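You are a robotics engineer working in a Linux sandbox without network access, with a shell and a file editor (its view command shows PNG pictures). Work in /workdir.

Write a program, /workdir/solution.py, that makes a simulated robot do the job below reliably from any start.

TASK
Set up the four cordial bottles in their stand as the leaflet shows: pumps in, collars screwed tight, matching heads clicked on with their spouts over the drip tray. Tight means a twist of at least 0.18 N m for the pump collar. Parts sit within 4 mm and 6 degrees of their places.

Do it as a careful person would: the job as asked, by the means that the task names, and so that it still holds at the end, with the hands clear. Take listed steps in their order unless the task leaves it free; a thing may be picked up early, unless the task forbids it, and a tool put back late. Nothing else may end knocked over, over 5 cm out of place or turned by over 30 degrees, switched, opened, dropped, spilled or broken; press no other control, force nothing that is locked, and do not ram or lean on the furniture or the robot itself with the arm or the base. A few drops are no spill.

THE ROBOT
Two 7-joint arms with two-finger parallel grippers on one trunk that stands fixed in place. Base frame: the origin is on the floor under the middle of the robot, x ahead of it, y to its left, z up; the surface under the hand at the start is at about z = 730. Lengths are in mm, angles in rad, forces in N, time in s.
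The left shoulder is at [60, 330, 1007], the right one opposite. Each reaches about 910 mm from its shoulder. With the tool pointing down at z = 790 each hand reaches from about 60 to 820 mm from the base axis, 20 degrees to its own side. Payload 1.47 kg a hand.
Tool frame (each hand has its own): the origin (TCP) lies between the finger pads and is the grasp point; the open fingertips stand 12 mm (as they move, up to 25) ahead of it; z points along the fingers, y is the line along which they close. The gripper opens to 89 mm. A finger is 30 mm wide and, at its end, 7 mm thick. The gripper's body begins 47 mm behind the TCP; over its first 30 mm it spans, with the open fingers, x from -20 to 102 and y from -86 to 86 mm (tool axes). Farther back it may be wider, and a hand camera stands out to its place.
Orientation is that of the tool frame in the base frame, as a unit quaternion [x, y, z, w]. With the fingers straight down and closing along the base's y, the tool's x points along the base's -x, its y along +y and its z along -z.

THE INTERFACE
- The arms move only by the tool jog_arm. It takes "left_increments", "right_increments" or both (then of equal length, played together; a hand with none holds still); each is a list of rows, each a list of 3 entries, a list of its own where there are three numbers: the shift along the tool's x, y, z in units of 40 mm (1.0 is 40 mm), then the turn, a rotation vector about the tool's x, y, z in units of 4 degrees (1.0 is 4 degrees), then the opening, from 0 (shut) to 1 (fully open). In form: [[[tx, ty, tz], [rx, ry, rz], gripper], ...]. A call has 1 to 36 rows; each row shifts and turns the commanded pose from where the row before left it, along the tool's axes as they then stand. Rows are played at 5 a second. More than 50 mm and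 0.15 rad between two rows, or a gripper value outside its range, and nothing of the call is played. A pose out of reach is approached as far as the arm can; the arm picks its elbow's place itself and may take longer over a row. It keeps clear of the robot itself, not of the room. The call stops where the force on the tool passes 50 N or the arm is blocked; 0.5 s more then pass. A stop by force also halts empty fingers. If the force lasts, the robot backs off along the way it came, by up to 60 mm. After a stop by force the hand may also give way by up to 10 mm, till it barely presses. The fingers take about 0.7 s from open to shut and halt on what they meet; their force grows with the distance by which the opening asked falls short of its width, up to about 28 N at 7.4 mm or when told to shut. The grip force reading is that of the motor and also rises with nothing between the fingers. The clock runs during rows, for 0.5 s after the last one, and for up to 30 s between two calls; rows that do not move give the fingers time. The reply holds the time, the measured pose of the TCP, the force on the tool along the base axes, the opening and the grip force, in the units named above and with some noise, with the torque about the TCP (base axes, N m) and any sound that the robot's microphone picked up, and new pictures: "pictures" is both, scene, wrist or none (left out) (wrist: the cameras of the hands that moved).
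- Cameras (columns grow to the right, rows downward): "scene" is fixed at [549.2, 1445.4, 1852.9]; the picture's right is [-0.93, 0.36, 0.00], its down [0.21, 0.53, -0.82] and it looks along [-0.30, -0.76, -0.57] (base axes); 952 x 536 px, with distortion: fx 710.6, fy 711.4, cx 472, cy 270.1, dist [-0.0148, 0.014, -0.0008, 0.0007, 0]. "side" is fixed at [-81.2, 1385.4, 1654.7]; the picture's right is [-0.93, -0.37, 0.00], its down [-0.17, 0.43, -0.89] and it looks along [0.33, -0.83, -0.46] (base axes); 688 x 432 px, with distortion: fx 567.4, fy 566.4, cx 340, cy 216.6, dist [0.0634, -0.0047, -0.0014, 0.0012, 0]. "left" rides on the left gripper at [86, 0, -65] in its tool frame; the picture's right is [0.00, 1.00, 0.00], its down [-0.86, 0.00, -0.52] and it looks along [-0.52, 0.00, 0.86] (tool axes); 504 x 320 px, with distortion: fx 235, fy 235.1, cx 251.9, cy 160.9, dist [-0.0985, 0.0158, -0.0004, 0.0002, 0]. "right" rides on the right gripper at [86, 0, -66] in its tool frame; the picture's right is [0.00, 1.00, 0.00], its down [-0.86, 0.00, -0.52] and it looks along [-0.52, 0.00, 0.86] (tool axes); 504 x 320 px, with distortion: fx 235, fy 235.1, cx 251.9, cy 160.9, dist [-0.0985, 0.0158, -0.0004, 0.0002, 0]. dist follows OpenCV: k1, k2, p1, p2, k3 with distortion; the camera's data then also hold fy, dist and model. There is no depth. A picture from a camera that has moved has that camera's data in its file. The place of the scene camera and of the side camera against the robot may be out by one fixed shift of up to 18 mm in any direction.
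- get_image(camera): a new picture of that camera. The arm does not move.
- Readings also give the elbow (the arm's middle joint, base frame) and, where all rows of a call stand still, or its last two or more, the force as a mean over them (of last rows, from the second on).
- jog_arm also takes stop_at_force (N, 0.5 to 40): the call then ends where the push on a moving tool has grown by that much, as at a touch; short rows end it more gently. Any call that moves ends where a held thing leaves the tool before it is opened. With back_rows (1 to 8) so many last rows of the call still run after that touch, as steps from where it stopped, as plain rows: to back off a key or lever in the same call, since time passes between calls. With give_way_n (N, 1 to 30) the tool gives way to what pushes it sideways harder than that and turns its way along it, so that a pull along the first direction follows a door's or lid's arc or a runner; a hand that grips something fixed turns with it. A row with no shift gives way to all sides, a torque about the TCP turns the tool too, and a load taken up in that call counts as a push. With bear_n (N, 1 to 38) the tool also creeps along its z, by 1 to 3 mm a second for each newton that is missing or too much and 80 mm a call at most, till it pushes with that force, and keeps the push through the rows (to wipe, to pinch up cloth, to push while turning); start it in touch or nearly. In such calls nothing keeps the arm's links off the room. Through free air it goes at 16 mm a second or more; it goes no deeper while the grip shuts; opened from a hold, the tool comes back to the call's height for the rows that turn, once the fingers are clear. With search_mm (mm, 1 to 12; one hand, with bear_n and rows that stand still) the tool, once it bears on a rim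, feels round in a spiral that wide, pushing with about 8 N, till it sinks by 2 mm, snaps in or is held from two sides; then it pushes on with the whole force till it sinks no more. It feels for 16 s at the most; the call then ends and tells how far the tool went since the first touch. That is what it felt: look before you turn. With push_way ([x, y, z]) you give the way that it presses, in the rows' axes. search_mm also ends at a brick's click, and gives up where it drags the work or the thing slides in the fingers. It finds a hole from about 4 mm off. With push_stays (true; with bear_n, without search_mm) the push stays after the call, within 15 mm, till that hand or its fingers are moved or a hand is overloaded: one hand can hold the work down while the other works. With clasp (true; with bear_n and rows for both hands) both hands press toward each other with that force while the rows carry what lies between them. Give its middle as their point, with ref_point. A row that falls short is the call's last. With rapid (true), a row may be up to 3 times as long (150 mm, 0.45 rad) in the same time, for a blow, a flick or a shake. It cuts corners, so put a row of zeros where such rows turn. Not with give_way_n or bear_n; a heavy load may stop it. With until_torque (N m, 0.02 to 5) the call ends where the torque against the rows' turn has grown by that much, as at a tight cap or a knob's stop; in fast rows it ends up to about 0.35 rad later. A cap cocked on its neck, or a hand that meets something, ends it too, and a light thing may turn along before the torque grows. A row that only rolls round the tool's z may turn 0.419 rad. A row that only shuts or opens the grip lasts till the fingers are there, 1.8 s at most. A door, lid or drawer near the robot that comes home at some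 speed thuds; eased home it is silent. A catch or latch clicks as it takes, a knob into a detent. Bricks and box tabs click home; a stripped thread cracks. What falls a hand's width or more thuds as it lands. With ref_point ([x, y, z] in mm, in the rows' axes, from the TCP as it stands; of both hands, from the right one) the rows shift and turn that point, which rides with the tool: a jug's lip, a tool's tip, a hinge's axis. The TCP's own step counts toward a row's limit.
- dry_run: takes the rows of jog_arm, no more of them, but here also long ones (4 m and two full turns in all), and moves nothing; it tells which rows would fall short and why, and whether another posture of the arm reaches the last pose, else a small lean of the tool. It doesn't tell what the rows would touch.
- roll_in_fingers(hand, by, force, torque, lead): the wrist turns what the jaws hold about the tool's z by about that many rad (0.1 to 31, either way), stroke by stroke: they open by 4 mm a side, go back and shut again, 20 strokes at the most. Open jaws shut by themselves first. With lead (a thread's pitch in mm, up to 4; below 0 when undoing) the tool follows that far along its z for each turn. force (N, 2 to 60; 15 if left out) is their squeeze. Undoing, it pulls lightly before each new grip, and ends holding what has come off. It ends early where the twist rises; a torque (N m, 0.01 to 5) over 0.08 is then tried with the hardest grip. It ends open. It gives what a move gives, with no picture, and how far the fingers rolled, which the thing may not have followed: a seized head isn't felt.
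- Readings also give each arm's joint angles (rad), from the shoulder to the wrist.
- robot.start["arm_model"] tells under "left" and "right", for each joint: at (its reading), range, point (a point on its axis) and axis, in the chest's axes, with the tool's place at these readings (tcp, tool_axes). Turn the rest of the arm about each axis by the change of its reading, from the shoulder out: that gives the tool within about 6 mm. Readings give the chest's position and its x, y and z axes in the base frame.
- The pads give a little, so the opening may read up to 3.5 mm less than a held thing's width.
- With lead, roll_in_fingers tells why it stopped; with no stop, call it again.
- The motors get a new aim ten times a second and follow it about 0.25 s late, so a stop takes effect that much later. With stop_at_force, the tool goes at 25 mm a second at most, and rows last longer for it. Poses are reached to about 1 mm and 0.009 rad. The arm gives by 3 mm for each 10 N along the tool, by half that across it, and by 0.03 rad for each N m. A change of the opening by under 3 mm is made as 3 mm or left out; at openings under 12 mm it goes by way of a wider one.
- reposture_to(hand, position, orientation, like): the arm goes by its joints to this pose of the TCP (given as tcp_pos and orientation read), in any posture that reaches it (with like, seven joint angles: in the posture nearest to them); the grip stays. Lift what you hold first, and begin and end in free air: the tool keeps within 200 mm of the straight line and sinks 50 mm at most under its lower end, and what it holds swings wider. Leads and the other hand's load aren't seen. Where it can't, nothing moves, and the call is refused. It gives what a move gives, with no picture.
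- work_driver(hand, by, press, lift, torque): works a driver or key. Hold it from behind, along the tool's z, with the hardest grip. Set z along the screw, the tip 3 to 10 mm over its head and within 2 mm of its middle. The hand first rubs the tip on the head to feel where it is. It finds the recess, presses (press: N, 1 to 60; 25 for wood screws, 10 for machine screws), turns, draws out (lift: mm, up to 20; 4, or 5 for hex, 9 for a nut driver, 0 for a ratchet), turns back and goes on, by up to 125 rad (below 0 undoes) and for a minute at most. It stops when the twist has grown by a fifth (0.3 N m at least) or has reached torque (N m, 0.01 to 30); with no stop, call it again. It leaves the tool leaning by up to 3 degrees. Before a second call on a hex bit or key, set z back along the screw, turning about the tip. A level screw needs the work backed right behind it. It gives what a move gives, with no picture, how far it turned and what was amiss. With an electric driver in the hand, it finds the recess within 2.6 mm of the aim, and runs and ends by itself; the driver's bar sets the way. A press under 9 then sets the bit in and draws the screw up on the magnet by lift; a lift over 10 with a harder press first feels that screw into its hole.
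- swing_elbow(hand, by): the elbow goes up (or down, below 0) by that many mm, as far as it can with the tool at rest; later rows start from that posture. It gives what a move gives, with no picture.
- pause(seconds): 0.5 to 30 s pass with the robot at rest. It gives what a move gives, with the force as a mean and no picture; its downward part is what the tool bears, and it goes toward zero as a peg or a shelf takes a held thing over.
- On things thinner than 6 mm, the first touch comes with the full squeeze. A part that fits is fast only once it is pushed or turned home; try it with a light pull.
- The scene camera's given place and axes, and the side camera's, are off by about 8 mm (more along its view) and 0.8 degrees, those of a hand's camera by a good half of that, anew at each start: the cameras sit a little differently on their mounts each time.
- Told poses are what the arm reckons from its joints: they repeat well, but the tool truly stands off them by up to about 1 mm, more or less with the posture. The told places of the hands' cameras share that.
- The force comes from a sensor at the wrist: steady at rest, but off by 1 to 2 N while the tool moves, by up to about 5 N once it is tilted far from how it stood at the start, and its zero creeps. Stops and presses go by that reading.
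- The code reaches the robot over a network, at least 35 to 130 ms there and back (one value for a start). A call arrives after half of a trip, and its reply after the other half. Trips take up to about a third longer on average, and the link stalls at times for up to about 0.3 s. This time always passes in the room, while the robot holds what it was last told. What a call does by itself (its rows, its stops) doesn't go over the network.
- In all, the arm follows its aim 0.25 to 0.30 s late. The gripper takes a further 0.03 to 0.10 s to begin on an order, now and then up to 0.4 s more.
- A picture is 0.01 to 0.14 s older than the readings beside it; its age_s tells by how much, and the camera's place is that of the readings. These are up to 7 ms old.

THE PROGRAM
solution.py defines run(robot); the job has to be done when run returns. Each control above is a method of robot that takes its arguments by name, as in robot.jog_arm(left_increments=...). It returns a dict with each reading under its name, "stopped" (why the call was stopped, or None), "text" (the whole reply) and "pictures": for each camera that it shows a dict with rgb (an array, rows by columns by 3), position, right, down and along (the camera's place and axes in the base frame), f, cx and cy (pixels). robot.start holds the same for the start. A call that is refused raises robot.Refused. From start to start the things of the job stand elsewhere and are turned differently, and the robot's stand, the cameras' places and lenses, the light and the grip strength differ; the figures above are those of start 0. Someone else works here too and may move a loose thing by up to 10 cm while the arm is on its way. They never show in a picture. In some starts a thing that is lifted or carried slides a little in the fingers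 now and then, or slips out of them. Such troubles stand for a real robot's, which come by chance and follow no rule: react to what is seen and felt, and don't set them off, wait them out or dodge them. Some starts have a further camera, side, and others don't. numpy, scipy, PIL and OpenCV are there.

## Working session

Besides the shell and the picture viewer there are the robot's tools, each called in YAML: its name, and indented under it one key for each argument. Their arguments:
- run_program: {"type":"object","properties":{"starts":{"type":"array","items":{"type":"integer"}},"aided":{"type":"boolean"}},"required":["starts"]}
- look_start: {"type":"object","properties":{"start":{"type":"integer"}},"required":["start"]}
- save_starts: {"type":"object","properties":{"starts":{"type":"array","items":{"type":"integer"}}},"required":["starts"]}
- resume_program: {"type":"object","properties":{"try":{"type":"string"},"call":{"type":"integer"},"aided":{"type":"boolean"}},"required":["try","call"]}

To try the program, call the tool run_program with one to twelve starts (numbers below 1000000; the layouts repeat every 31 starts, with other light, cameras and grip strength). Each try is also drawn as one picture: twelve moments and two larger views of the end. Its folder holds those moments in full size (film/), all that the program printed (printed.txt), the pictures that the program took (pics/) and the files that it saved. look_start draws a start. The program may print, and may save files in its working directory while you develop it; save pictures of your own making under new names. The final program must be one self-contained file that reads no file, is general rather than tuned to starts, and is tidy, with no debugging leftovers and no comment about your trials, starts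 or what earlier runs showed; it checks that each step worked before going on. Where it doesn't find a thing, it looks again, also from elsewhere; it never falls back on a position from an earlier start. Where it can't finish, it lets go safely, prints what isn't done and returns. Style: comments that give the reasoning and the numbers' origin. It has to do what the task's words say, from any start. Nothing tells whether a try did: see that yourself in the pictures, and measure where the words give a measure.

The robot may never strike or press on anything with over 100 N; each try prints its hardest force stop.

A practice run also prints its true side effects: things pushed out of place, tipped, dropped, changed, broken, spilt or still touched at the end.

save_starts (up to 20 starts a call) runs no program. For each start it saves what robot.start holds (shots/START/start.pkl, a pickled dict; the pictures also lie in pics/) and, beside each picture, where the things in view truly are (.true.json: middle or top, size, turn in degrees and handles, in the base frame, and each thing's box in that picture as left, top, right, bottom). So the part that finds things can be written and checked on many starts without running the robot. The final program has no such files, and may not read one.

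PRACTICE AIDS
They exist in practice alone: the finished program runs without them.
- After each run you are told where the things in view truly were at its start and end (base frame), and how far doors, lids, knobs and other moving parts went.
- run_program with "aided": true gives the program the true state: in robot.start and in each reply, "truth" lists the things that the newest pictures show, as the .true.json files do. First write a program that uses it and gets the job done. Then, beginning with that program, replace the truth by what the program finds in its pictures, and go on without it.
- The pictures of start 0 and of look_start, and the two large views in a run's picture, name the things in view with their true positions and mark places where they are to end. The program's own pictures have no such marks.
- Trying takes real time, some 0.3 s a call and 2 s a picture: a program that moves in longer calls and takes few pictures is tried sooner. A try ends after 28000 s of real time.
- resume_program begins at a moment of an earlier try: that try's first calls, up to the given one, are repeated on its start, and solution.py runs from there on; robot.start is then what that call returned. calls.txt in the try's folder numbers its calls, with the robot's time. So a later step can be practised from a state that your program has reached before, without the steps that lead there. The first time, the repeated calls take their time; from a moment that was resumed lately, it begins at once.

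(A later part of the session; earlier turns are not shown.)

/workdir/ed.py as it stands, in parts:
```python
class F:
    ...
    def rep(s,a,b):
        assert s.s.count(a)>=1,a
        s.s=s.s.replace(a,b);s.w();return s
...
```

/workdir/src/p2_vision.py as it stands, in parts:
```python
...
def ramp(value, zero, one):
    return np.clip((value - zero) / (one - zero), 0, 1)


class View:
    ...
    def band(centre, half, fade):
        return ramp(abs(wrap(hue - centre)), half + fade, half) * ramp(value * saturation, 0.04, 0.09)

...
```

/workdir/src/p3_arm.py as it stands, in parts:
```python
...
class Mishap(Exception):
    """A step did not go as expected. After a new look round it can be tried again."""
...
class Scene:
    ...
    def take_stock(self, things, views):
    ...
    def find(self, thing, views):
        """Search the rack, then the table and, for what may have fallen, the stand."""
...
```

```bash
cd /workdir && cat src/p5_job.py; cat src/dev.py; cat x2.py; cat build.py; cat ed.py
```

```text
# ---------------------------------------------------------------- the job

HEIGHT = {BOTTLE: 0, PUMP: 20, COLLAR: 128, HEAD: 171.5}    # of each foot, over the bottle's
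ENTERED = {BOTTLE: 20, PUMP: 20, COLLAR: 6, HEAD: 8}        # caught on a rim, a part stands higher than that
TURNS, PITCH, THREAD = 4 * np.pi, 3, 6      # a collar's travel: two turns of 3 mm
TIGHT = 0.25        # N m: the 0.18 asked for, with a margin of twice the sensor's noise
SQUARE = 4          # degrees: the 6 allowed, less what the pictures may be off by
ROUNDS = 25         # how often the job is taken up again before it is given up


class Job(Hands):
    def __init__(self, robot):
        super().__init__(robot)
        self.pockets = {}                                   # colour: x along the stand
        self.order = []                                     # the colours, as they are taken in each step
        self.home = {}                                      # where the stand and the rack stood at first
        self.stacks = {colour: [] for colour in COLOURS}    # the parts fitted so far
        self.turned = collections.Counter()                 # rad, for each colour's collar
        self.tight, self.clicked = set(), set()             # colours

    def read_labels(self, views):
        """Each pocket has its cordial's colour on a label above the tray. Where the labels
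        show too poorly to say otherwise, the leaflet's order holds."""
        votes = 0.1 * np.eye(4)
        for view, (number, x) in itertools.product(views, enumerate(POCKET_X)):
            points = apply(self.stand.pose, np.array(
                [(x + along, -12, z) for along in range(-24, 25, 6) for z in range(32, 49, 4)]))
            if apply(inv(self.stand.pose), view.eye[None])[0, 1] < -100:
                pixels = view.project(points)[None]
                seen = sample(view.clear, pixels) * ~self.hidden(view.eye, points, self.known(self.stand))
                votes[number] += [np.mean(seen * sample(view.mask(colour), pixels)) for colour in COLOURS]
        log("labels", votes.round(2).tolist())  #DEV
        order = max(itertools.permutations(range(4)), key=lambda order: votes[range(4), order].sum())
        self.pockets = {COLOURS[colour]: x for colour, x in zip(order, POCKET_X)}

    def seat(self, shape, colour):
        """Where a part belongs: on the axis of the two below it, and square with the stand."""
        pose = self.stand.pose @ shift(self.pockets[colour], POCKET_Y, POCKET_FLOOR)
        below = [part for part in self.stacks[colour] if HEIGHT[part.shape] < HEIGHT[shape]][-2:]
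        if below:
            pose[:3, 3] = np.mean([part.pose[:3, 3] - HEIGHT[part.shape] * UP for part in below], 0)
        return raised(pose, HEIGHT[shape] + THREAD * (shape is COLLAR and colour not in self.tight))

    def next_parts(self, colour):
        """The parts that could go into this pocket next."""
        parts = ([self.bottles[colour]], self.pumps, self.collars, [self.heads[colour]], [])
        return [part for part in parts[len(self.stacks[colour])] if part.base is not self.stand]

    def sight(self, colour, views):
        """Correct the poses of the stand and of what is in this pocket from close views. The
        parts start from the middles of their pockets each time, so that no errors add up."""
        for pocket, stack in self.stacks.items():
            for part in stack:
                part.pose = shift(*(self.seat(BOTTLE, pocket) - part.pose)[:2, 3]) @ part.pose
        self.review(self.stand, views)
        for part in self.stacks[colour][-2:]:
            self.refit(part, views)

    def adopt(self, part, colour, views, close=True):
        """Count a part as fitted if the views show it in its seat."""
        seat, top, others = self.seat(part.shape, colour), (0, 0, part.shape.high[2], 1), self.known(part)
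        guesses = [fitted(part.at(pose), views, shift(*(pose @ top)[:3]), (2, 2, 0.3, 0.01, 0.01, 0.05), others)
                   for pose in (seat, part.pose, *spun(part.at(seat), views)) if pose is not None]
        seen = max(guesses, key=lambda guess: matched(guess, views, others) + 0.04 * (guess is guesses[0]))
        dev_fit("confirm", part.at(seat), seen, agreement(seen, views, others), views, others)  #DEV
        if agreement(seen, views, others) < (THERE if close else SEEN) or norm((seen.pose - seat) @ top) > 6:
            return False
        part.pose = shift(*(seen.pose @ top)[:2], seat[2, 3]) @ turn("z", yaw_of(seen.pose))
        part.base = self.stand
        self.stacks[colour].append(part)
        return True

    def take_stock(self, things, views):
        """Also look into the stand: a part may have fallen out of its seat, or into it."""
        super().take_stock(things, views)
        for colour in self.pockets:
            for part in self.stacks[colour][-1:]:
                fast = colour in {COLLAR: self.tight, HEAD: self.clicked}.get(part.shape, ())
                if not self.refit(part, views) and not fast:
                    part.pose = part.base = None
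                    self.find(self.stacks[colour].pop(), views)
            for part in self.next_parts(colour):
                near = part.pose is None or norm((part.pose - self.seat(part.shape, colour))[:3, 3]) < 25
                if near and not self.holder(part) and self.adopt(part, colour, views, close=False):
                    break

    def draw_stand_near(self):
        """Screwing needs an upright hand, which reaches 685 from its shoulder at the collars' height.
        A stand too far off is drawn nearer, by less than the 50 mm and 30 degrees allowed."""
        shoulders = np.array([arm.pivots[0, :2] for arm in self.arms])
        pockets = np.array([(x, POCKET_Y, 0) for x in POCKET_X])

        def beyond(pose):
            return norm(apply(pose, pockets)[:, None, :2] - shoulders).min(1).max() - 685

        if beyond(self.stand.pose) > 0:
            around = self.known(self.stand, *self.riders(self.stand))
            options = [(10 * max(beyond(pose) + 8, 0) + far + abs(spin), pose)
                       for far in (20, 30, 40) for spin in range(-20, 21, 10) for way in ring(far, 0)
                       for pose in [self.home[self.stand] @ shift(*way) @ turn("z", spin)]
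                       if self.gaps(apply(pose, STAND.skin)[None], around)[0] > 8]
            if options:
                self.slide(self.stand, min(options, key=lambda option: option[0])[1])

    def draw_rack_near(self, wanted):
        """A hand has to lean over the rack to get at a part behind it, which it can't far off.
        The rack's mat is then drawn 38 mm nearer. It is 280 wide and ends 260 before the rack,
        near the table's edge, so parts on the table there are moved first."""
        home = self.home[self.rack] @ turn("z", 180 * (self.home[self.rack][0, 1] < 0))
        goal = shift(*(raised(home, -38, home[:3, 1]) - self.rack.pose)[:2, 3]) @ self.rack.pose
        if norm((goal - self.rack.pose)[:2, 3]) < 10 or (abs(inv(home) @ wanted.pose)[:2, 3] > (200, 80)).any():
            raise Mishap(f"no hand can get at the {wanted.name}")
        for part in self.known(self.stand, self.rack, self.leaflet):
            local = apply(inv(home) @ part.pose, part.shape.skin)
            if part.lowest < MAT - 3 and ((abs(local[:, 0]) < 145) & (local[:, 1] < -230) & (local[:, 2] < 6)).any():
                spots = list(self.spots)
                self.pick(part, None)
                self.spots = spots
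                self.set_down(self.holder(part), None)
        self.spots = [spot for spot in self.spots if abs(apply(inv(home), spot[None])[0, 0]) > 170]
        self.slide(self.rack, goal)
        if self.rack.pose is None or norm((goal - self.rack.pose)[:2, 3]) > 10:
            raise Mishap("the rack could not be drawn nearer")

    def install(self, part, colour):
        """Fetch a part, set it into its seat, and see that it stays there."""
        stance = self.fetch(part, self.seat(part.shape, colour))
        arm, stack, depth = stance.arm, self.stacks[colour], DEPTH[part.shape]
        spin = inv(self.seat(part.shape, colour)) @ stance.tool @ arm.hold
        self.clicked.discard(colour)
        self.turned[colour] = 0

        def tool(height):
            return raised(self.seat(part.shape, colour) @ spin @ inv(arm.hold), height)

        def entered():
            return arm.pose[2, 3] < tool(ENTERED[part.shape])[2, 3]

        self.park(self.other_arm(arm))
        mouth = self.seat(part.shape, colour)[:3, 3] + (depth - 20 * (len(stack) > 1)) * UP
        for attempt in range(3):
            # The part hides its seat at the last, so the first look is from the side.
            views = [self.look_at(arm, mouth, stance.tool, [self.stand] + stack, attempt > 0)]
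            self.sight(colour, views)
            self.travel(arm, tool(depth + 25))
            for _ in range(3):
                arm.jog(tool(depth + 14))
                views.append(self.view(arm))
                self.sight(colour, views)
                if norm((arm.pose - tool(depth + 14))[:3, 3]) < 3:
                    break
            arm.jog(tool(depth + 4), stop_at_force=TOUCH)
            weight = arm.read("force")
            arm.jog(tool(-6), stop_at_force=TOUCH)
            log("  down: left %.1f" % (arm.pose - tool(0))[2, 3], "lateral", (arm.pose - tool(0))[:2, 3].round(1))  #DEV
            if part.shape is HEAD:
                if self.click(arm, tool(0), weight, entered()):
                    self.clicked.add(colour)
                    break
                self.view(arm)      # the head may have slid up in the fingers
            elif not entered():
                arm.jog(tool(-6), stop_at_force=TOUCH)      # it may only have rubbed
                if attempt and not entered():
                    arm.jog(arm.pose, bear_n=8, search_mm=5, push_way=(-arm.pose[2, :3]).tolist())
            if entered():
                break
            arm.jog(raised(arm.pose, (tool(depth + 25) - arm.pose)[2, 3]))
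        else:
            self.set_down(arm, self.seat(part.shape, colour))       # for a fresh hold
            raise Mishap(f"the {part.name} does not go into its seat")
        self.ease_off(arm, weight)
        self.let_go(arm)
        if not self.adopt(part, colour, [self.view(arm)]):
            raise Mishap(f"the {part.name} did not stay in its seat")

    def click(self, arm, seated, weight, on_stem):
        """Press a head down its stem till it snaps, which takes up to some 35 N; the first
        4 mm go with under half of that. The arm bends aside by 0.1 mm for each N, so each
        step also steers it back over the stem."""
        first = arm.pose[2, 3]
        for _ in range(40):
            reply = arm.jog(shift(*0.6 * (seated - arm.pose)[:2, 3], -1.5) @ arm.pose)
            snapped = "snap" in reply["text"] or "click" in reply["text"]
            push, height = norm(arm.read("force") - weight), arm.pose[2, 3]
            on_stem |= height < first - 1.5
            if snapped or reply["stopped"] or push > (43 if on_stem else 19) or height < seated[2, 3] - 5:
                break
        self.ease_off(arm, weight)
        return snapped

    @staticmethod
    def ease_off(arm, weight):
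        """Take the push off before letting go, or the hand would spring down."""
        pressed = arm.pose
        for _ in range(5):
            push = (arm.read("force") - weight)[2]
            if push < 4:
                break
            arm.jog(shift(*(pressed - arm.pose)[:2, 3], min(push / 2.5, 5)) @ arm.pose)

    def stand_over(self, colour, grasps):
        """Bring an open hand 14 mm short of its hold on the top part in a pocket, looking
        twice on the way. Gives the arm and the tool's pose for that hold."""
        part = self.stacks[colour][-1]
        stances = [self.stance(arm, grasp, part, part.pose, 38) for arm in self.arms for grasp in grasps]
        stance = cheapest(s._replace(cost=s.cost + s.grasp.cost + norm((s.tool - s.arm.pose)[:3, 3]) / 50)
                          for s in stances if s.arm)
        if not stance.arm:
            raise Mishap(f"no hand can stand over the {colour} bottle")
        arm, on_part, views = stance.arm, inv(part.pose) @ stance.tool, []
        self.park(self.other_arm(arm))
        arm.grasp = stance.grasp
        arm.grip(stance.grasp.width + GAPE)
        self.travel(arm, raised(stance.tool, 38))
        for height in (26, 14):
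            views.append(self.view(arm))
            self.sight(colour, views)
            if arm.jog(raised(part.pose @ on_part, height), stop_at_force=TOUCH)["stopped"]:
                raise Mishap(f"the fingers met something over the {colour} bottle")
        return arm, part.pose @ on_part

    def tighten(self, colour):
        """The collar runs free for two turns and then comes tight within 0.1 rad. At 0.35 N m or
        so the whole stand would turn, so the last of the way is gone slowly and with a push
        that holds the stand down. A collar that binds early is cocked, and is turned back."""
        collar = self.stacks[colour][2]
        arm, tool = self.stand_over(colour, grasps(COLLAR)[:1])
        sunk = THREAD * min(self.turned[colour] / TURNS, 1)
        if arm.jog(raised(tool, -sunk), stop_at_force=TOUCH)["stopped"]:
            raise Mishap("the fingers met something on their way to a collar")

        def twist(by, pace, torque):
            start = arm.pose
            stopped = arm.jog(start @ from_step([0, 0, PITCH * by / (2 * np.pi), 0, 0, by]), pace,
                              until_torque=torque)["stopped"]
            self.turned[colour] += to_step(inv(start) @ arm.pose)[5]
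            return "torque" in (stopped or "")

        if (free := TURNS - 0.8 - self.turned[colour]) > 1:
            self.turned[colour] += arm.call("roll_in_fingers", hand=arm.side, by=free, force=20,
                                            torque=0.07, lead=PITCH)["fingers rolled"]
        for _ in range(8):
            joints = arm.read("joint angles")
            joints[6] = 0       # the wrist turns back to its middle
            arm.jog(arm.pose @ turn("z", yaw_of(inv(arm.pose) @ arm.forward(joints[None])[0][0])))
            arm.grip(0)
            if twist(1.4, 0.04, 0.08):
                if self.turned[colour] < TURNS - 3:
                    arm.call("roll_in_fingers", hand=arm.side, by=-1 - self.turned.pop(colour), force=28, lead=-PITCH)
                    break
                weight = arm.read("force")
                arm.jog(raised(arm.pose, -3))
                if twist(0.25, 0.01, TIGHT):
                    collar.pose = raised(collar.pose, -THREAD)
                    self.tight.add(colour)
                self.ease_off(arm, weight)
                break
            arm.grip(arm.grasp.width + GAPE)
        self.let_go(arm)
        if colour not in self.tight:
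            raise Mishap(f"the {colour} bottle's collar did not come tight")
        self.sight(colour, [self.view(arm)])

    def press_home(self, colour):
        """For a head that slides in the grip before it clicks: press it with the shut fingertips."""
        arm, tool = self.stand_over(colour, grasps(HEAD)[:2])
        seated = shift(*self.seat(HEAD, colour)[:3, 3] - tool[:3, 3]) @ raised(tool, HEAD.high[2] + tip_of(0))
        arm.jog(raised(seated, 18))
        arm.grip(0)
        weight = arm.read("force")
        arm.jog(seated, stop_at_force=TOUCH)
        # A head that stays down on its stem under the full push has clicked unheard.
        if self.click(arm, seated, weight, True) or arm.pose[2, 3] < seated[2, 3] + 4:
            self.clicked.add(colour)
        arm.jog(raised(seated, 40))
        if colour not in self.clicked:
            raise Mishap(f"the {colour} head does not click")

    def askew(self, colour):
        """By how many degrees a head's spout is off being square to the tray."""
        return wrap(yaw_of(self.heads[colour].pose) - yaw_of(self.stand.pose))

    def aim_spout(self, colour):
        head = self.heads[colour]
        arm, tool = self.stand_over(colour, grasps(HEAD)[:12])
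        if arm.jog(tool, stop_at_force=TOUCH)["stopped"]:
            raise Mishap(f"the fingers met something on their way to the {head.name}")
        arm.grip(0)
        arm.jog(head.pose @ turn("z", -self.askew(colour)) @ inv(head.pose) @ arm.pose, 0.04, until_torque=0.12)
        head.pose = head.pose @ turn("z", yaw_of(arm.pose @ inv(tool)))
        self.let_go(arm)
        self.sight(colour, [self.view(arm)])
        if abs(self.askew(colour)) > SQUARE:
            raise Mishap(f"the {head.name}'s spout does not stay square to the tray")

    def put(self, colour):
        """Fit the next part; of parts that are all alike, the one in hand or the easiest."""
        parts = self.next_parts(colour)
        loose = [part for part in parts if self.holder(part)] or [part for part in parts if part.pose is not None]
        if not loose:
            raise Mishap(f"no {parts[0].name} is to be seen")
        best, cost = loose[0], np.inf
        for arm in self.arms:
            if arm.load not in (None, best):
                self.set_down(arm, None, [arm.load.lay])
        if not self.holder(best):
            for part in loose:
                plan = self.plan(part, part.pose, self.seat(part.shape, colour), limit=cost)
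                if plan.arm:
                    best, cost = part, plan.cost
            if cost == np.inf:
                return self.draw_rack_near(best)
        return self.install(best, colour)

    def steps_left(self):
        """What is still to do, in the leaflet's order: the way to do it, the colour, and what is amiss."""
        for level, kind in enumerate(("bottle", "pump", "collar", "head")):
            for colour in self.order or COLOURS:
                fitted_in = len(self.stacks[colour]) > level
                if not fitted_in:
                    yield self.put, colour, f"the {kind} is not in place"
                if kind == "collar" and colour not in self.tight:
                    yield self.tighten, colour, "the collar is not tight"
                if kind == "head" and colour not in self.clicked:
                    yield self.press_home, colour, "the head is not clicked on"
                if kind == "head" and fitted_in and abs(self.askew(colour)) > SQUARE:
                    yield self.aim_spout, colour, "the spout is askew"

    def look_round(self):
        for arm in self.arms:
            if not arm.load and arm.opening == 0 and arm.width > EMPTY:     # stopped with a hand on the work
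                self.let_go(arm)
        views = self.survey()
        if self.stand.pose is None or self.rack.pose is None:
            raise Mishap("the stand or the pump rack is not to be seen")
        for thing in (self.stand, self.rack):       # further off than it is ever drawn, someone has moved it
            if thing not in self.home or norm((thing.pose - self.home[thing])[:2, 3]) > 48:
                self.home[thing] = thing.pose
        if not self.pockets:
            self.read_labels(views)
            # The pockets farthest from the small parts come first, while there is most choice.
            self.order = sorted(COLOURS, key=lambda c: -norm(self.seat(BOTTLE, c)[:3, 3] - self.arms[1].pivots[0]))
        if any(self.steps_left()) and not any(arm.load for arm in self.arms):
            self.draw_stand_near()

    def work(self):
        """Each round begins with a look at everything. The job is done when that shows
        nothing left to do; the hands are then high up and clear."""
        for _ in range(ROUNDS):
            colour = None
            try:
                self.look_round()
                if not any(self.steps_left()):
                    return
                while any(self.steps_left()):
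                    step, colour, _ = next(self.steps_left())
                    step(colour)
            except Mishap as mishap:
                print(f"Looking round again: {mishap}.")
                log("MISHAP", mishap)  #DEV
                if colour and not any(arm.load for arm in self.arms):   # the others may clear the way
                    self.order.remove(colour)
                    self.order.append(colour)

    def leave(self):
        """Set down what is still held, take the hands clear and tell what is not done."""
        for arm in self.arms:
            try:
                if arm.load:
                    self.set_down(arm, None, [arm.load.lay])
                self.park(arm)
            except Mishap as mishap:
                print(f"The {arm.side} hand stays where it is: {mishap}.")
        for _, colour, fault in self.steps_left():
            print(f"Not done at the {colour} bottle: {fault}.")


def run(robot):
    job = Job(robot)
    try:
        job.work()
    finally:
        job.leave()


# ================= DEV ONLY
import pickle, time, traceback
ROUNDS = 6
_LOG = open("log.txt", "w"); _S = {"n": 0, "pic": 0, "t": 0.0, "truth": None, "job": None}
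np.set_printoptions(suppress=True, linewidth=200, legacy="1.25")
def log(*a):
    print("[%d %.0fs]" % (_S["n"], _S["t"]), *a, file=_LOG, flush=True)
def ps(p):
    return "None" if p is None else "(%.1f %.1f %.1f y%.1f t%.1f)" % (*p[:3, 3], yaw_of(p), tilt_of(p))
def st(p):
    s = to_step(p); return "[%.1f %.1f %.1f | %.1f %.1f %.1f]" % (*s[:3], *np.degrees(s[3:]))
def terr(thing):
    names = {STAND: "bottle stand", BOTTLE: "cordial bottle", PUMP: "pump", COLLAR: "pump collar", HEAD: "pump head"}
    T = [t for t in _S["truth"] or [] if t["name"] == names.get(thing.shape)]
    if not T: return ""
    c = apply(thing.pose, np.array([(0, -22.5 * (thing.shape is HEAD), thing.shape.high[2] / 2)]))[0]
    t = min(T, key=lambda t: norm(c - t["centre"]))
    return "ERR %s tilt %d" % ((c - t["centre"]).round(1), t["tilt"]) if norm(c - t["centre"]) < 40 else "ERR far"
def overlay(v, t, others, size=300):
    pts = outline(t, v, others)[0]
    px = v.project(pts if len(pts) > 5 else apply(t.pose, t.shape.points)); lo, hi = px.min(0), px.max(0)
    s = min(max(hi - lo) * 1.15 + 24, 600); c0 = (lo + hi) / 2 - s / 2; k = size / s
    im = cv2.warpAffine(np.clip(v.rgb[:, :, ::-1], 0, 1) ** 0.75, np.array([[k, 0, -k * c0[0]], [0, k, -k * c0[1]]]), (size, size), flags=cv2.INTER_CUBIC)
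    im = np.uint8(np.clip(im, 0, 1) * 255)
    for q in (v.project(pts) - c0) * k:
        cv2.circle(im, tuple(np.int32(np.clip(q, -1e4, 1e4) * 16).tolist()), 8, (255, 0, 255), -1, cv2.LINE_AA, 4)
    return im
def dev_fit(tag, part, g, scores, views, others):
    _S["pic"] += 1
    log("  %s#%d %s" % (tag, _S["pic"], part.name), ps(g.pose), "d", (g.middle - part.middle).round(1), "agr", np.round(scores, 2), terr(g))
    cv2.imwrite("o%03d.jpg" % _S["pic"], overlay(views[-1], g, others))
def dev_hold(arm, view, part, best, others):
    _S["pic"] += 1
    log("  hold#%d %s" % (_S["pic"], part.name), "change", st(inv(part.pose @ arm.grasp.frame) @ best.pose @ arm.grasp.frame),
        "vs nominal", st(inv(arm.pose @ inv(arm.grasp.pose) @ arm.grasp.frame) @ best.pose @ arm.grasp.frame), "agr %.2f" % agreement(best, [view], others), terr(best))
    cv2.imwrite("o%03d.jpg" % _S["pic"], overlay(view, best, others))
_call = Arm.call
def _dcall(self, control, **k):
    r = _call(self, control, **k); _S["n"] += 1; _S["t"] = r["time"]
    if r.get("truth"): _S["truth"] = r["truth"]
    if r.get("pictures"):
        P = dict(r["pictures"][self.side]); P["rgb"] = cv2.imencode(".png", np.asarray(P["rgb"], np.uint8))[1]; J = _S["job"]
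        pickle.dump(dict(P=P, side=self.side, pose=self.pose, w=self.width, mount=self.mount, gain=self.gain, truth=r.get("truth"),
                         things=[t.pose for t in J.things], load=J.things.index(self.load) if self.load else None,
                         grasp=tuple(self.grasp) if self.grasp else None), open("s%04d.pkl" % _S["n"], "wb"))
    ex = [l for l in r["text"].split("\n") if not l.startswith(("left_", "right_", "chest", "time", "head pan", "truth", "left joints", "right joints"))]
    if "like" in k and abs(self.read("joint angles") - k["like"]).max() > 0.3: log("POSTURE", np.round(k["like"], 2), self.read("joint angles").round(2))
    opts = {a: b for a, b in k.items() if a in ("stop_at_force", "bear_n", "search_mm", "by")}
    print("[%d %.0fs]      ." % (_S["n"], _S["t"]), self.side[0], control[:4], opts or "", ps(self.pose @ DOWN), "w", self.width, "F", self.read("force"), "T", self.read("ft_torque"), " | ".join(ex)[:260], file=_LOG, flush=True)
    return r
Arm.call = _dcall
def _wrap(cls, name, before=None, after=None):
    f = getattr(cls, name)
    def g(self, *a, **k):
        if before: log(name.upper(), before(self, *a, **k))
        r = f(self, *a, **k)
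        if after: after(self, r, *a)
        return r
    setattr(cls, name, g)
def _stance(s):
    return "none" if not s.arm else "%s cost %.1f grasp %.1f foot %d tool %s way %s" % (s.arm.side, s.cost, s.grasp.cost, s.grasp.by_foot, ps(s.tool @ DOWN), s.way.round(2))
def _stock(self, views):
    for t in self.things:
        log("   stock", t.name, ps(t.pose), "" if t.pose is None else "agr %.2f %s" % (agreement(t, views, self.known(t)), terr(t)))
_wrap(Scene, "survey", None, _stock)
_wrap(Hands, "take", lambda s, p, stance, r: p.name + " " + _stance(stance))
_wrap(Hands, "fetch", None, lambda s, r, *a: log("PLACE", _stance(r)))
for _n in ("set_down", "hand_over", "slide"): _wrap(Hands, _n, lambda *a: "")
_wrap(Job, "install", lambda s, p, c: "%s -> %s cpu %.0f" % (p.name, c, time.process_time()))
_wrap(Job, "tighten", lambda s, c: c)
_init = Job.__init__
def _dinit(self, robot):
    _S["job"] = self; _init(self, robot)
Job.__init__ = _dinit
_run = run
def run(robot):
    try:
        _run(robot)
    except Exception:
        log(traceback.format_exc()); print(traceback.format_exc()[-400:])
    log("END cpu %.0f" % time.process_time())

# ---- practice harness: open the fingers at random points of a carry, to test the recovery
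ROUNDS = 14
_R = {}
_view = Scene.view
def _dview(self, arm, pressed=False):
    if "rng" not in _R:
        _R["rng"] = r = np.random.default_rng(int(abs(np.asarray(arm.robot.start["pictures"]["left"]["rgb"], np.int64).sum())))
        _R["plan"] = {PUMP: r.integers(1, 10), COLLAR: r.integers(1, 10), HEAD: r.integers(1, 10), BOTTLE: r.choice([1, 4, 5, 8, 99, 99, 99, 99])}
    if arm.load and arm.load.shape in _R["plan"]:
        _R["plan"][arm.load.shape] -= 1
        if _R["plan"][arm.load.shape] == 0:
            log("INJECTED DROP", arm.load.name, ps(arm.load.pose)); print("(test drop of the %s)" % arm.load.name)
            w = (arm.width + 8) / 89; d = [float(x) for x in _R["rng"].normal(0, 0.08, 2)] + [0]
            arm.robot.jog_arm(**{arm.side + "_increments": [[d, [0, 0, 0], w]] * 3}); _S["n"] += 1
    return _view(self, arm, pressed)
Scene.view = _dview
import sys,glob
dev='dev' in sys.argv
s=''.join(open(f).read() for f in sorted(glob.glob('/workdir/src/p[0-9]*.py')))
if dev: s+=open('/workdir/src/dev.py').read()+''.join(open(f).read() for f in sys.argv[2:])
else: s=''.join(l for l in s.splitlines(True) if not l.rstrip().endswith('#DEV'))
open('/workdir/solution.py','w').write(s);compile(s,'solution.py','exec');print(len(s.splitlines()),'lines')
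class F:
    def __init__(s,n):
        import glob;s.f=glob.glob(f'/workdir/src/{n}*')[0];s.s=open(s.f).read()
    def rep(s,a,b):
        assert s.s.count(a)>=1,a
        s.s=s.s.replace(a,b);s.w();return s
    def cut(s,a,b,new):
        i=s.s.index(a);j=s.s.index(b,i+1) if b else len(s.s)
        s.s=s.s[:i]+new+s.s[j:];s.w();return s
    def w(s): open(s.f,'w').write(s.s)
```

```bash
cd /workdir && sed -n '/^def colour_mask/,/^def white_balance/p' src/p2_vision.py; cat t28.py; echo ------; cat t29.py; echo -----; cat t19.py; echo ----; cat ld.py; ls; ls runs 2>/dev/null | tail -30
```

```text
def colour_mask(rgb, colour):
    """The limits lie between the colours as measured with the table's wood at WOOD:
    hue 3 red, 26 the stand, 35 the table, 47 yellow, 139 green, 181 teal."""
    rgb = np.float32(np.clip(cv2.GaussianBlur(rgb, None, 0.5), 0.01, None))
    hue, saturation, value = cv2.split(cv2.cvtColor(rgb, cv2.COLOR_RGB2HSV))

    def band(centre, half, fade):
        return ramp(abs(wrap(hue - centre)), half + fade, half) * ramp(value * saturation, 0.04, 0.09)

    # Grey things differ from their background only by degree, so these masks are slopes.
    if colour == "black":
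        return 1.6 * ramp(np.log(value), -0.3, -3.0) * ramp(value * saturation, 0.2, 0.07)
    if colour == "white":
        return ramp(np.log(rgb.min(2)), -1.3, -0.1) * ramp(saturation, 0.5, 0.2)
    if colour == "pale":        # white, also in shade
        return ramp(saturation, 0.26, 0.16) * ramp(value, 0.15, 0.25)
    if colour == "edge":
        step = cv2.morphologyEx(rgb, cv2.MORPH_GRADIENT, np.ones((3, 3), np.uint8))
        return ramp(norm(step), 0.05, 0.15) * cv2.dilate(ramp(saturation, 0.25, 0.15), None)
    if colour == "yellow":      # near the wood in hue, but far purer
        pure = ramp((rgb[..., 1] - rgb[..., 2]) / value, 0.42, 0.54) * band(50, 12, 5)
        return np.maximum(pure, band(56, 11, 4) * ramp(saturation, 0.25, 0.4))
    centre, half, fade, pale = {"red": (0, 10, 6, 0.25), "brown": (24, 5, 3, 0.25),
                                "green": (132, 24, 8, 0.15), "teal": (181, 14, 8, 0.15)}[colour]
    return band(centre, half, fade) * ramp(saturation, pale, pale + 0.2)


WOOD = np.array([0.68, 0.55, 0.36])


def white_balance(views):
from t19 import *
ims=[]
def show(run,a,b,pose,k=4):
    J,vs=replay(run,a,b);t=Thing('pump',PUMP,'white',pose);o=[x for x in J.known() if norm(x.middle-t.middle)>10]
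    if tilt_of(pose)>20: t=settle(t,vs,o)
    print(run,ps(t.pose),'%.2f'%agreement(t,vs,o),[('%.2f'%matched(t,[v],o),len(outline(t,v,o)[0])) for v in vs])
    for v in sorted(vs,key=lambda v:-len(outline(t,v,o)[0]))[:k]: ims.append(draw(v,[t],crop=t,size=330,others=o))
show('021_start156',173,200,shift(704.6,588.2,748.9)@turn('z',60.3)@turn('x',85.3))
show('021_start175',185,212,shift(530.2,131.3,766))
show('021_start160',165,191,shift(508.5,168.2,733.2)@turn('z',170.3)@turn('x',85.3))
v=shot('021_start175',212);print([t for t in v.D['truth'] if t['name']=='pump'])
mont(ims,'v/a.png',4)
------
# survey agreement of true and false pumps
from t19 import *
import re
for d in sum([sorted(glob.glob('runs/'+a)) for a in sys.argv[1:]],[]):
    run=d[5:];ends=[int(re.match(r'\[(\d+)',l)[1]) for l in open(d+'/log.txt') if 'stock stand' in l];P=[];N=[]
    for e in ends[1:4]:
        ns=[n for n in shots(run) if n<=e][-9:]
        J,vs=replay(run,ns[0],e);T=[t for v in vs for t in v.true if t.shape is PUMP]
        for t in J.pumps:
            if t.pose is not None and min(norm(x.middle-t.middle) for x in T)<5:
                o=J.known(t);t=fitted(t,vs,shift(*t.middle),(2,2,0,0,0,0),o,4);P.append((round(matched(t,vs,o),2),round(agreement(t,vs,o),2)))
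        for c in COLOURS:
            if len(J.stacks[c])==1:
                t=Thing('',PUMP,'white',J.seat(PUMP,c));o=J.known();t=fitted(t,vs,shift(*t.middle),(2,2,0,0,0,0),o,8);N.append((round(matched(t,vs,o),2),round(agreement(t,vs,o),2)))
    print(run,sorted(P,key=lambda p:p[1])[:4],'NEG',sorted(N)[-2:],flush=True)
-----
# replay a survey of a dev run: t19.py run first last
from ld import *
from t3 import fake_scene
def replay(run,a,b):
    ns=[n for n in shots(run) if a<=n<=b];vs=[shot(run,n) for n in ns]
    J=fake_scene(s=int(run.split('start')[1]))
    for t,p in zip(J.things,vs[0].D['things']): t.pose=p
    J.pockets=dict(zip(COLOURS,POCKET_X))
    for t in sorted(J.known(J.stand,J.rack,J.leaflet),key=lambda t:HEIGHT[t.shape]):
        for c in COLOURS:
            if norm((t.pose-J.seat(t.shape,c))[:3,3])<10: t.base=J.stand;J.stacks[c].append(t)
        if t.shape is PUMP and not t.base and tilt_of(t.pose)<5: t.base=J.rack
    return J,vs
if __name__=='__main__':
    J,vs=replay(sys.argv[1],int(sys.argv[2]),int(sys.argv[3]))
    t0=time.time();print(J.appraise(J.stand,J.stand.pose,vs,False)[0])
    r=J.riders(J.stand)
    for s in search(J.stand,r,vs,J.known(J.stand,*r),1,0):
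        sc,p=J.appraise(J.stand,s,vs,False);print(ps(s),'->',ps(p),'%.2f'%sc,time.time()-t0)
    J.take_stock(J.things,vs);print(time.time()-t0)
    for t in J.things: print(t.name,ps(t.pose),t.base and t.base.name)
----
# offline access to dev-run shots
import os;os.environ["OMP_NUM_THREADS"]=os.environ["OPENBLAS_NUM_THREADS"]="1"
import pickle,glob,time,sys
exec(open('/workdir/dv.py').read().replace('p[12]*','p[1-9]*'))
np.set_printoptions(suppress=True, linewidth=200, legacy="1.25")
def log(*a): print(*a)
def dev_fit(*a): pass
def dev_hold(*a): pass
def blank():
    return [Thing("stand", STAND, "brown"), Thing("pump rack", RACK, "edge"),Thing("leaflet", LEAFLET, "white")]+[Thing(c+" bottle",BOTTLE,c) for c in COLS]+[Thing("pump",PUMP,"white") for c in COLS]+[Thing(c+" head",HEAD,c) for c in COLS]+[Thing("collar",COLLAR,"black") for c in COLS]
def shot(run,n,load=True):
    d=glob.glob(f'/workdir/runs/{run}')[0];D=pickle.load(open(f'{d}/s{n:04d}.pkl','rb'))
    if D['mount'] is None:
        for f in sorted(glob.glob(d+'/s0*.pkl')):
            E=pickle.load(open(f,'rb'))
            if E['side']==D['side'] and E['mount'] is not None: D['mount'],D['gain']=E['mount'],E['gain'];break
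    P=D['P'];P['rgb']=cv2.imdecode(P['rgb'],1);T=blank()
    for t,p in zip(T,D['things']): t.pose=p
    hand=Thing('hand',hand_shape(round(D['w'])),None,D['pose'])
    v=View(P,D['pose']@D['mount'],[hand]+([T[D['load']]] if load and D['load'] is not None else []),D['gain'])
    v.D=D;v.T=T;v.true=true_things(D['truth']) if D['truth'] else [];v.n=n;v.hand=hand
    return v
def shots(run): return [int(f[-8:-4]) for f in sorted(glob.glob(glob.glob(f'/workdir/runs/{run}')[0]+'/s[0-9]*.pkl'))]
def ps(p): return "None" if p is None else "(%.1f %.1f %.1f y%.1f t%.1f)" % (*p[:3, 3], yaw_of(p), tilt_of(p))
if __name__=='__main__':
    # ld.py run k [t|b|n] n n n
    ims=[]
    for n in sys.argv[4:]:
        v=shot(sys.argv[1],int(n));ims.append(draw(v,{'t':v.true,'b':[t for t in v.T if t.pose is not None],'n':[]}[sys.argv[3]],float(sys.argv[2])))
    mont(ims,'/workdir/v/a.png',2 if len(ims)<5 else 3,1,sys.argv[4:])
base.py
build.py
c1.py
c2.py
c3.py
c4.py
c5.py
c6.py
cal.py
cal19.pkl
clk.py
col.pkl
dims.pkl
dv.py
e1.py
ed.py
fin.py
g1.py
kin.py
lay.py
ld.py
m1.py
m2.py
mis.sh
mont.py
mounts.pkl
mounts_cl.pkl
mounts_true.pkl
o1
o2
ov.py
pics
pm.py
prof
runs
shots
solution.py
src
src_bak_016
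start0
summ.py
t1.py
t10.py
t11.py
t12.py
t13.py
t14.py
t15.py
t16.py
t17.py
t18.py
t19.py
t2.py
t20.py
t21.py
t22.py
t23.py
t24.py
t25.py
t26.py
t27.py
t28.py
t29.py
t3.py
t30.py
t4.py
t5.py
t6.py
t7.py
t8.py
t9.py
top.py
v
x1.py
x2.py
x3.py
019_start121
019_start122
019_start75
019_start93
019_start96
019_start97
019_start99
020_start125
020_start126
020_start129
020_start132
020_start135
020_start136
020_start139
020_start143
020_start144
020_start147
020_start148
020_start149
021_start156
021_start157
021_start160
021_start163
021_start166
021_start167
021_start170
021_start174
021_start175
021_start178
022_start160
```

```bash
cd /workdir && python3 - <<'E'
from ed import F
F('p2').rep('''    if colour == "pale":        # white, also in shade
        return ramp(saturation, 0.26, 0.16) * ramp(value, 0.15, 0.25)''','''    if colour == "pale":        # white, also in shade or tinged by light from the wood
        return ramp(saturation - 0.1 * band(42, 12, 8), 0.26, 0.16) * ramp(value, 0.15, 0.25)''')
E
(time python3 t28.py) 2>&1 | cut -c1-400 & (time python3 t29.py '021_*') 2>&1 | cut -c1-300; wait
```

```text
021_start156 (706.2 590.1 748.0 y59.5 t85.3) 0.27 [('0.31', 105), ('0.00', 0), ('0.27', 52), ('0.37', 48), ('0.00', 0), ('0.00', 0), ('0.00', 0), ('0.00', 0), ('0.00', 0)]
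021_start175 (530.2 131.3 766.0 y0.0 t0.0) 0.05 [('0.19', 72), ('0.30', 106), ('0.29', 156), ('0.06', 9), ('0.00', 0), ('0.14', 53), ('0.00', 0), ('0.17', 18), ('0.00', 0)]
021_start160 (508.5 168.2 733.2 y170.3 t85.3) 0.55 [('0.43', 117), ('0.46', 164), ('0.41', 122), ('0.49', 117), ('0.00', 0), ('0.53', 66), ('0.13', 6), ('0.34', 90), ('0.23', 39)]
[{'name': 'pump', 'centre': [531.0, 63.0, 847.0], 'size': [26.0, 26.0, 162.0], 'yaw': -52.0, 'tilt': 0, 'foot_top_z': [766.0, 928.0]}, {'name': 'pump', 'centre': [597.0, -273.0, 825.0], 'size': [26.0, 26.0, 162.0], 'yaw': -88.0, 'tilt': 0, 'foot_top_z': [744.0, 906.0]}, {'name': 'pump', 'centre': [599.0, -335.0, 825.0], 'size': [26.0, 26.0, 162.0], 'yaw': -88.0, 'tilt': 0, 'foot_top_z': [744.0, 90

real	0m1.448s
user	0m1.202s
sys	0m0.134s
021_start156 [(0.52, 0.47), (0.56, 0.51), (0.53, 0.51), (0.51, 0.51)] NEG [(0.53, 0.53), (0.54, 0.53)]
021_start157 [(0.27, 0.22), (0.31, 0.25), (0.38, 0.34), (0.44, 0.43)] NEG [(0.28, 0.08), (0.36, 0.05)]
021_start160 [(0.11, 0.06), (0.48, 0.49), (0.48, 0.5), (0.52, 0.53)] NEG [(0.28, 0.02), (0.29, 0.07)]
021_start163 [(0.2, 0.15), (0.34, 0.32), (0.43, 0.41), (0.44, 0.43)] NEG [(0.34, 0.08), (0.55, 0.51)]
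021_start166 [(0.33, 0.32), (0.54, 0.5), (0.59, 0.53), (0.57, 0.53)] NEG [(0.32, 0.1), (0.55, 0.52)]
021_start167 [(0.34, 0.34), (0.39, 0.37), (0.42, 0.42), (0.4, 0.42)] NEG [(0.34, 0.06), (0.51, 0.49)]
021_start170 [(0.42, 0.44), (0.46, 0.47), (0.47, 0.47), (0.48, 0.49)] NEG [(0.23, 0.11), (0.49, 0.48)]
021_start174 [(0.5, 0.53), (0.51, 0.53), (0.54, 0.55), (0.53, 0.55)] NEG [(0.34, 0.15), (0.35, 0.06)]
021_start175 [(0.49, 0.42), (0.58, 0.52), (0.57, 0.52), (0.59, 0.55)] NEG [(0.31, 0.05), (0.35, 0.06)]
021_start178 [(0.31, 0.27), (0.4, 0.37), (0.47, 0.43), (0.49, 0.43)] NEG [(0.39, 0.0), (0.57, 0.56)]

real	0m22.011s
user	0m22.216s
sys	0m0.334s
```

```bash
cd /workdir && python3 - <<'E'
from ed import F
F('p3').rep('''    def take_stock(self, things, views):
        for thing in things:
            loose =''','''    def take_stock(self, things, views):
        self.check_places(things, views)
        for thing in things:
            if thing.pose is None:
                self.find(thing, views)

    def check_places(self, things, views):
        for thing in things:
            loose =''').rep('''                    raise Mishap("the stand is not to be seen")
        for thing in things:
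            if thing.pose is None:
                self.find(thing, views)
''','''                    raise Mishap("the stand is not to be seen")
''')
F('p5').rep('''    def take_stock(self, things, views):''','''    def check_places(self, things, views):''').rep("super().take_stock(things, views)","super().check_places(things, views)").rep('''                    self.find(self.stacks[colour].pop(), views)
''','''                    self.stacks[colour].pop()
''')
E
grep -v ']      \.' runs/021_start166/log.txt | grep -v stock | awk '/INJECTED DROP collar/{f=1} f' | cut -c1-190 | head -70
```

```text
[273 551s] INJECTED DROP collar (540.3 95.7 942.0 y150.2 t0.2)
[274 551s] MISHAP the collar has slipped out of the fingers
[301 606s]   refit#93 pump (541.7 237.0 766.0 y-89.9 t0.0) d [1.9 1.8 0. ] agr 0.59 ERR [-0.3  0.   0. ] tilt 0
[301 606s]   confirm#94 collar (539.1 234.4 879.9 y-89.9 t0.1) d [-1.6 -1.7 -0.1] agr 0.07 ERR far
[301 606s]   refit#95 pump (541.9 165.8 766.0 y-89.9 t0.0) d [1.9 0.5 0. ] agr 0.64 ERR [-0.1  0.8  0. ] tilt 0
[301 606s]   confirm#96 collar (539.5 165.0 880.0 y-89.9 t0.1) d [-1.4 -0.4  0. ] agr 0.04 ERR far
[301 606s]   refit#97 pump (540.1 95.4 766.0 y-89.9 t0.0) d [ 0.2 -0.6  0. ] agr 0.37 ERR [0.1 1.4 0. ] tilt 0
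[301 606s]   confirm#98 collar (540.7 95.0 879.9 y-89.9 t0.1) d [ 0.8 -0.3 -0.1] agr 0.38 ERR [-0.3 -0.   0.4] tilt 0
[301 606s]   refit#99 pump (543.1 25.9 766.0 y-89.9 t0.0) d [2.9 0.7 0. ] agr 0.62 ERR [ 0.1 -0.1  0. ] tilt 0
[301 606s] INSTALL collar -> yellow cpu 187
[301 606s] TAKE collar right cost 13.4 grasp 3.0 foot 0 tool (456.5 -330.6 765.3 y104.3 t4.8) way [0. 0. 1.]
[305 641s]   refit#100 collar (456.8 -323.0 735.1 y-0.1 t16.9) d [-0.5  0.6 -0. ] agr 0.64 ERR [-0.3 -0.7  0.2] tilt 16
[307 644s]   refit#101 collar (456.8 -323.0 735.1 y-0.1 t16.9) d [-0. -0. -0.] agr 0.67 ERR [-0.3 -0.7  0.2] tilt 16
[311 649s]   hold#102 collar change [0.2 -0.0 0.0 | 0.0 0.0 -0.0] vs nominal [-0.3 -0.0 -0.0 | 0.0 0.1 -0.0] agr 0.66 ERR [-0.  -0.3  0.6] tilt 16
[311 649s] PLACE right cost 10.0 grasp 3.0 foot 0 tool (539.5 24.3 910.9 y-149.9 t14.9) way [0. 0. 1.]
[314 654s]   hold#103 collar change [-0.0 0.0 0.0 | -0.0 0.0 -0.0] vs nominal [-0.3 0.0 -0.0 | 0.0 0.1 -0.0] agr 0.70 ERR [ 0.3 -0.3 -0.7] tilt 1
[314 654s]   refit#104 stand (513.3 129.2 730.0 y-90.0 t0.0) d [ 0.8 -1.  -0. ] agr 0.5 ERR [ 1.3 -0.8 -0. ] tilt 0
[314 654s]   refit#105 yellow bottle (541.6 25.1 746.0 y-90.1 t0.0) d [ 0.8  0.9 -0. ] agr 0.46 ERR [ 0.6 -0.9 -0. ] tilt 0
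[314 654s]   refit#106 pump (540.9 24.7 766.0 y-90.0 t0.0) d [0.1 0.5 0. ] agr 0.45 ERR [-2.1 -1.3  0. ] tilt 0
[317 658s]   hold#107 collar change [-0.0 -0.0 0.0 | 0.0 0.0 -0.0] vs nominal [-0.4 -0.0 -0.0 | 0.0 0.1 -0.0] agr 0.58 ERR [ 0.5 -0.4  0.1] tilt 1
[317 658s]   refit#108 stand (513.3 129.0 730.0 y-90.0 t0.0) d [-0.  -0.2  0. ] agr 0.47 ERR [ 1.3 -1.  -0. ] tilt 0
[317 658s]   refit#109 yellow bottle (541.6 25.1 746.0 y-89.9 t0.0) d [ 0.8  1.1 -0. ] agr 0.49 ERR [ 0.6 -0.9 -0. ] tilt 0
[317 658s]   refit#110 pump (541.3 24.8 766.0 y-90.0 t0.0) d [ 0.5  0.8 -0. ] agr 0.43 ERR [-1.7 -1.2  0. ] tilt 0
[319 663s]   down: left 0.0 lateral [-0.4 -0.4]
[322 666s]   confirm#111 collar (540.7 23.7 880.0 y-90.0 t0.1) d [-0.7 -1.3 -0. ] agr 0.54 ERR [ 0.7 -1.3  0.5] tilt 0
[322 666s] TIGHTEN yellow
[325 669s]   refit#112 stand (513.4 129.1 730.0 y-90.1 t0.0) d [ 0.1  0.1 -0. ] agr 0.47 ERR [ 1.4 -0.9 -0. ] tilt 0
[325 669s]   refit#113 pump (539.4 23.6 766.0 y-90.1 t0.0) d [-1.4 -0.5  0. ] agr 0.55 ERR [ 0.4 -1.4  0. ] tilt 0
[325 669s]   refit#114 collar (540.7 23.9 880.0 y-90.1 t0.0) d [-0.  -0.1 -0. ] agr 0.67 ERR [ 0.7 -1.1  0.5] tilt 0
[327 672s]   refit#115 stand (513.4 129.1 730.0 y-90.0 t0.0) d [-0.   0.1  0. ] agr 0.47 ERR [ 1.4 -0.9 -0. ] tilt 0
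[327 672s]   refit#116 pump (539.4 23.6 766.0 y-90.0 t0.0) d [-1.4 -0.5  0. ] agr 0.6 ERR [ 0.4 -1.4  0. ] tilt 0
[327 672s]   refit#117 collar (540.8 24.0 880.0 y-90.0 t0.0) d [-0.  -0.2 -0. ] agr 0.67 ERR [ 0.8 -1.   0.5] tilt 0
[338 741s]   refit#118 stand (513.0 129.4 730.0 y-90.2 t0.0) d [-0.3  0.3  0. ] agr 0.48 ERR [ 1.  -0.6 -0. ] tilt 0
[338 741s]   refit#119 pump (539.9 24.0 766.0 y-90.2 t0.0) d [-0.3 -0.3  0. ] agr 0.56 ERR [-0.1  0.   0. ] tilt 0
[338 741s]   refit#120 collar (540.2 24.4 874.0 y-90.2 t0.0) d [-0.1  0.1 -0. ] agr 0.61 ERR [ 0.2 -0.6  0.5] tilt 0
[338 741s] INSTALL collar -> green cpu 207
[340 759s] TAKE collar left cost 15.5 grasp 5.0 foot 0 tool (530.5 -97.4 766.9 y30.0 t15.0) way [0. 0. 1.]
[344 768s]   refit#121 collar (531.9 -94.9 736.0 y-0.0 t0.0) d [-0.5  1.4 -0. ] agr 0.6 ERR [-0.1  0.1  0.5] tilt 0
[346 771s]   refit#122 collar (531.9 -94.9 736.0 y-0.0 t0.0) d [ 0.  0. -0.] agr 0.32 ERR far
[346 771s] MISHAP the collar is not where it was
[374 824s]   refit#123 pump (541.8 237.0 766.0 y-90.0 t0.0) d [1.9 1.7 0. ] agr 0.6 ERR [-0.2  0.   0. ] tilt 0
[374 824s]   refit#124 pump (541.8 165.6 766.0 y-90.0 t0.0) d [1.9 0.2 0. ] agr 0.66 ERR [-0.2  0.6  0. ] tilt 0
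[374 824s]   refit#125 collar (540.5 95.0 880.0 y-90.0 t0.0) d [ 0.6 -0.3  0. ] agr 0.41 ERR [-0.5  0.   0.5] tilt 0
[374 824s]   refit#126 collar (539.8 25.2 874.0 y-90.0 t0.0) d [ 0.  -0.2  0. ] agr 0.46 ERR [-0.2  0.2  0.5] tilt 0
[374 824s] INSTALL collar -> teal cpu 234
[374 824s] TAKE collar left cost 17.2 grasp 4.5 foot 0 tool (369.2 -12.0 760.9 y135.0 t0.0) way [0. 0. 1.]
[378 856s]   refit#127 collar (369.0 -11.5 730.0 y0.0 t0.0) d [-0.2  0.5  0. ] agr 0.54 ERR [ 0.  -0.5  0.5] tilt 0
[380 859s]   refit#128 collar (369.2 -11.3 730.0 y0.0 t0.0) d [0.1 0.2 0. ] agr 0.58 ERR [ 0.2 -0.3  0.5] tilt 0
[384 864s]   hold#129 collar change [-0.1 -0.0 -0.0 | 0.0 -0.0 -0.0] vs nominal [-0.1 -0.0 0.9 | 0.0 0.0 -0.0] agr 0.75 ERR [-0.3 -0.2  0.5] tilt 0
[384 864s] PLACE left cost 10.0 grasp 4.5 foot 0 tool (540.8 236.2 910.0 y165.0 t0.0) way [0. 0. 1.]
[385 866s] MISHAP the collar has slipped out of the fingers
[412 917s]   refit#130 pump (541.7 236.9 766.0 y-90.0 t0.0) d [0.1 0.1 0. ] agr 0.6 ERR [-0.3 -0.1  0. ] tilt 0
[412 917s]   confirm#131 collar (538.8 234.2 880.0 y-90.0 t0.1) d [-1.9 -1.8  0. ] agr 0.07 ERR far
[412 917s]   refit#132 pump (541.8 165.6 766.0 y-90.0 t0.0) d [0.2 0.2 0. ] agr 0.63 ERR [-0.2  0.6  0. ] tilt 0
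[412 917s]   confirm#133 collar (539.3 164.9 880.0 y-90.0 t0.1) d [-1.4 -0.4  0. ] agr 0.05 ERR far
[412 917s]   refit#134 collar (540.6 95.1 880.0 y-90.0 t0.0) d [0.3 0.3 0. ] agr 0.41 ERR [-0.4  0.1  0.5] tilt 0
[412 917s]   refit#135 collar (539.7 25.0 874.0 y-90.0 t0.0) d [ 0.  -0.1 -0. ] agr 0.42 ERR [-0.3 -0.   0.5] tilt 0
[422 953s]   refit#136 pump (541.4 236.8 766.0 y-90.0 t0.0) d [-0.3  0.1  0. ] agr 0.63 ERR [-0.6 -0.2  0. ] tilt 0
[422 953s]   confirm#137 collar (538.3 234.0 880.0 y-90.0 t0.1) d [-2.3 -1.8  0. ] agr 0.06 ERR far
[422 953s]   refit#138 pump (541.7 165.3 766.0 y-90.0 t0.0) d [-0.1 -0.1  0. ] agr 0.63 ERR [-0.3  0.3  0. ] tilt 0
[422 953s]   confirm#139 collar (537.5 165.7 879.9 y-90.0 t0.2) d [-3.3  0.6 -0.1] agr 0.02 ERR far
[422 953s]   refit#140 collar (540.6 94.8 880.0 y-90.0 t0.0) d [-0. -0.  0.] agr 0.43 ERR [-0.4 -0.2  0.5] tilt 0
[422 953s]   refit#141 collar (539.7 24.5 874.0 y-90.0 t0.0) d [-0.1 -0.2  0. ] agr 0.45 ERR [-0.3 -0.5  0.5] tilt 0
[422 953s] TIGHTEN red
[426 984s]   refit#142 stand (512.6 130.3 730.0 y-90.1 t0.0) d [ 0.4  0.5 -0. ] agr 0.43 ERR [ 0.6  0.3 -0. ] tilt 0
[426 984s]   refit#143 pump (539.7 95.0 766.0 y-90.1 t0.0) d [-0.4 -0.3  0. ] agr 0.48 ERR [-0.3  1.   0. ] tilt 0
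[426 984s]   refit#144 collar (540.6 95.5 880.0 y-90.1 t0.0) d [ 0.6  0.2 -0. ] agr 0.57 ERR [-0.4  0.5  0.5] tilt 0
[428 987s]   refit#145 stand (512.7 130.4 730.0 y-90.1 t0.0) d [ 0.  0. -0.] agr 0.43 ERR [ 0.7  0.4 -0. ] tilt 0
[428 987s]   refit#146 pump (539.6 95.0 766.0 y-90.1 t0.0) d [-0.5 -0.3  0. ] agr 0.51 ERR [-0.4  1.   0. ] tilt 0
[428 987s]   refit#147 collar (540.7 95.4 880.0 y-90.1 t0.0) d [ 0.6  0.1 -0. ] agr 0.6 ERR [-0.3  0.4  0.5] tilt 0
```

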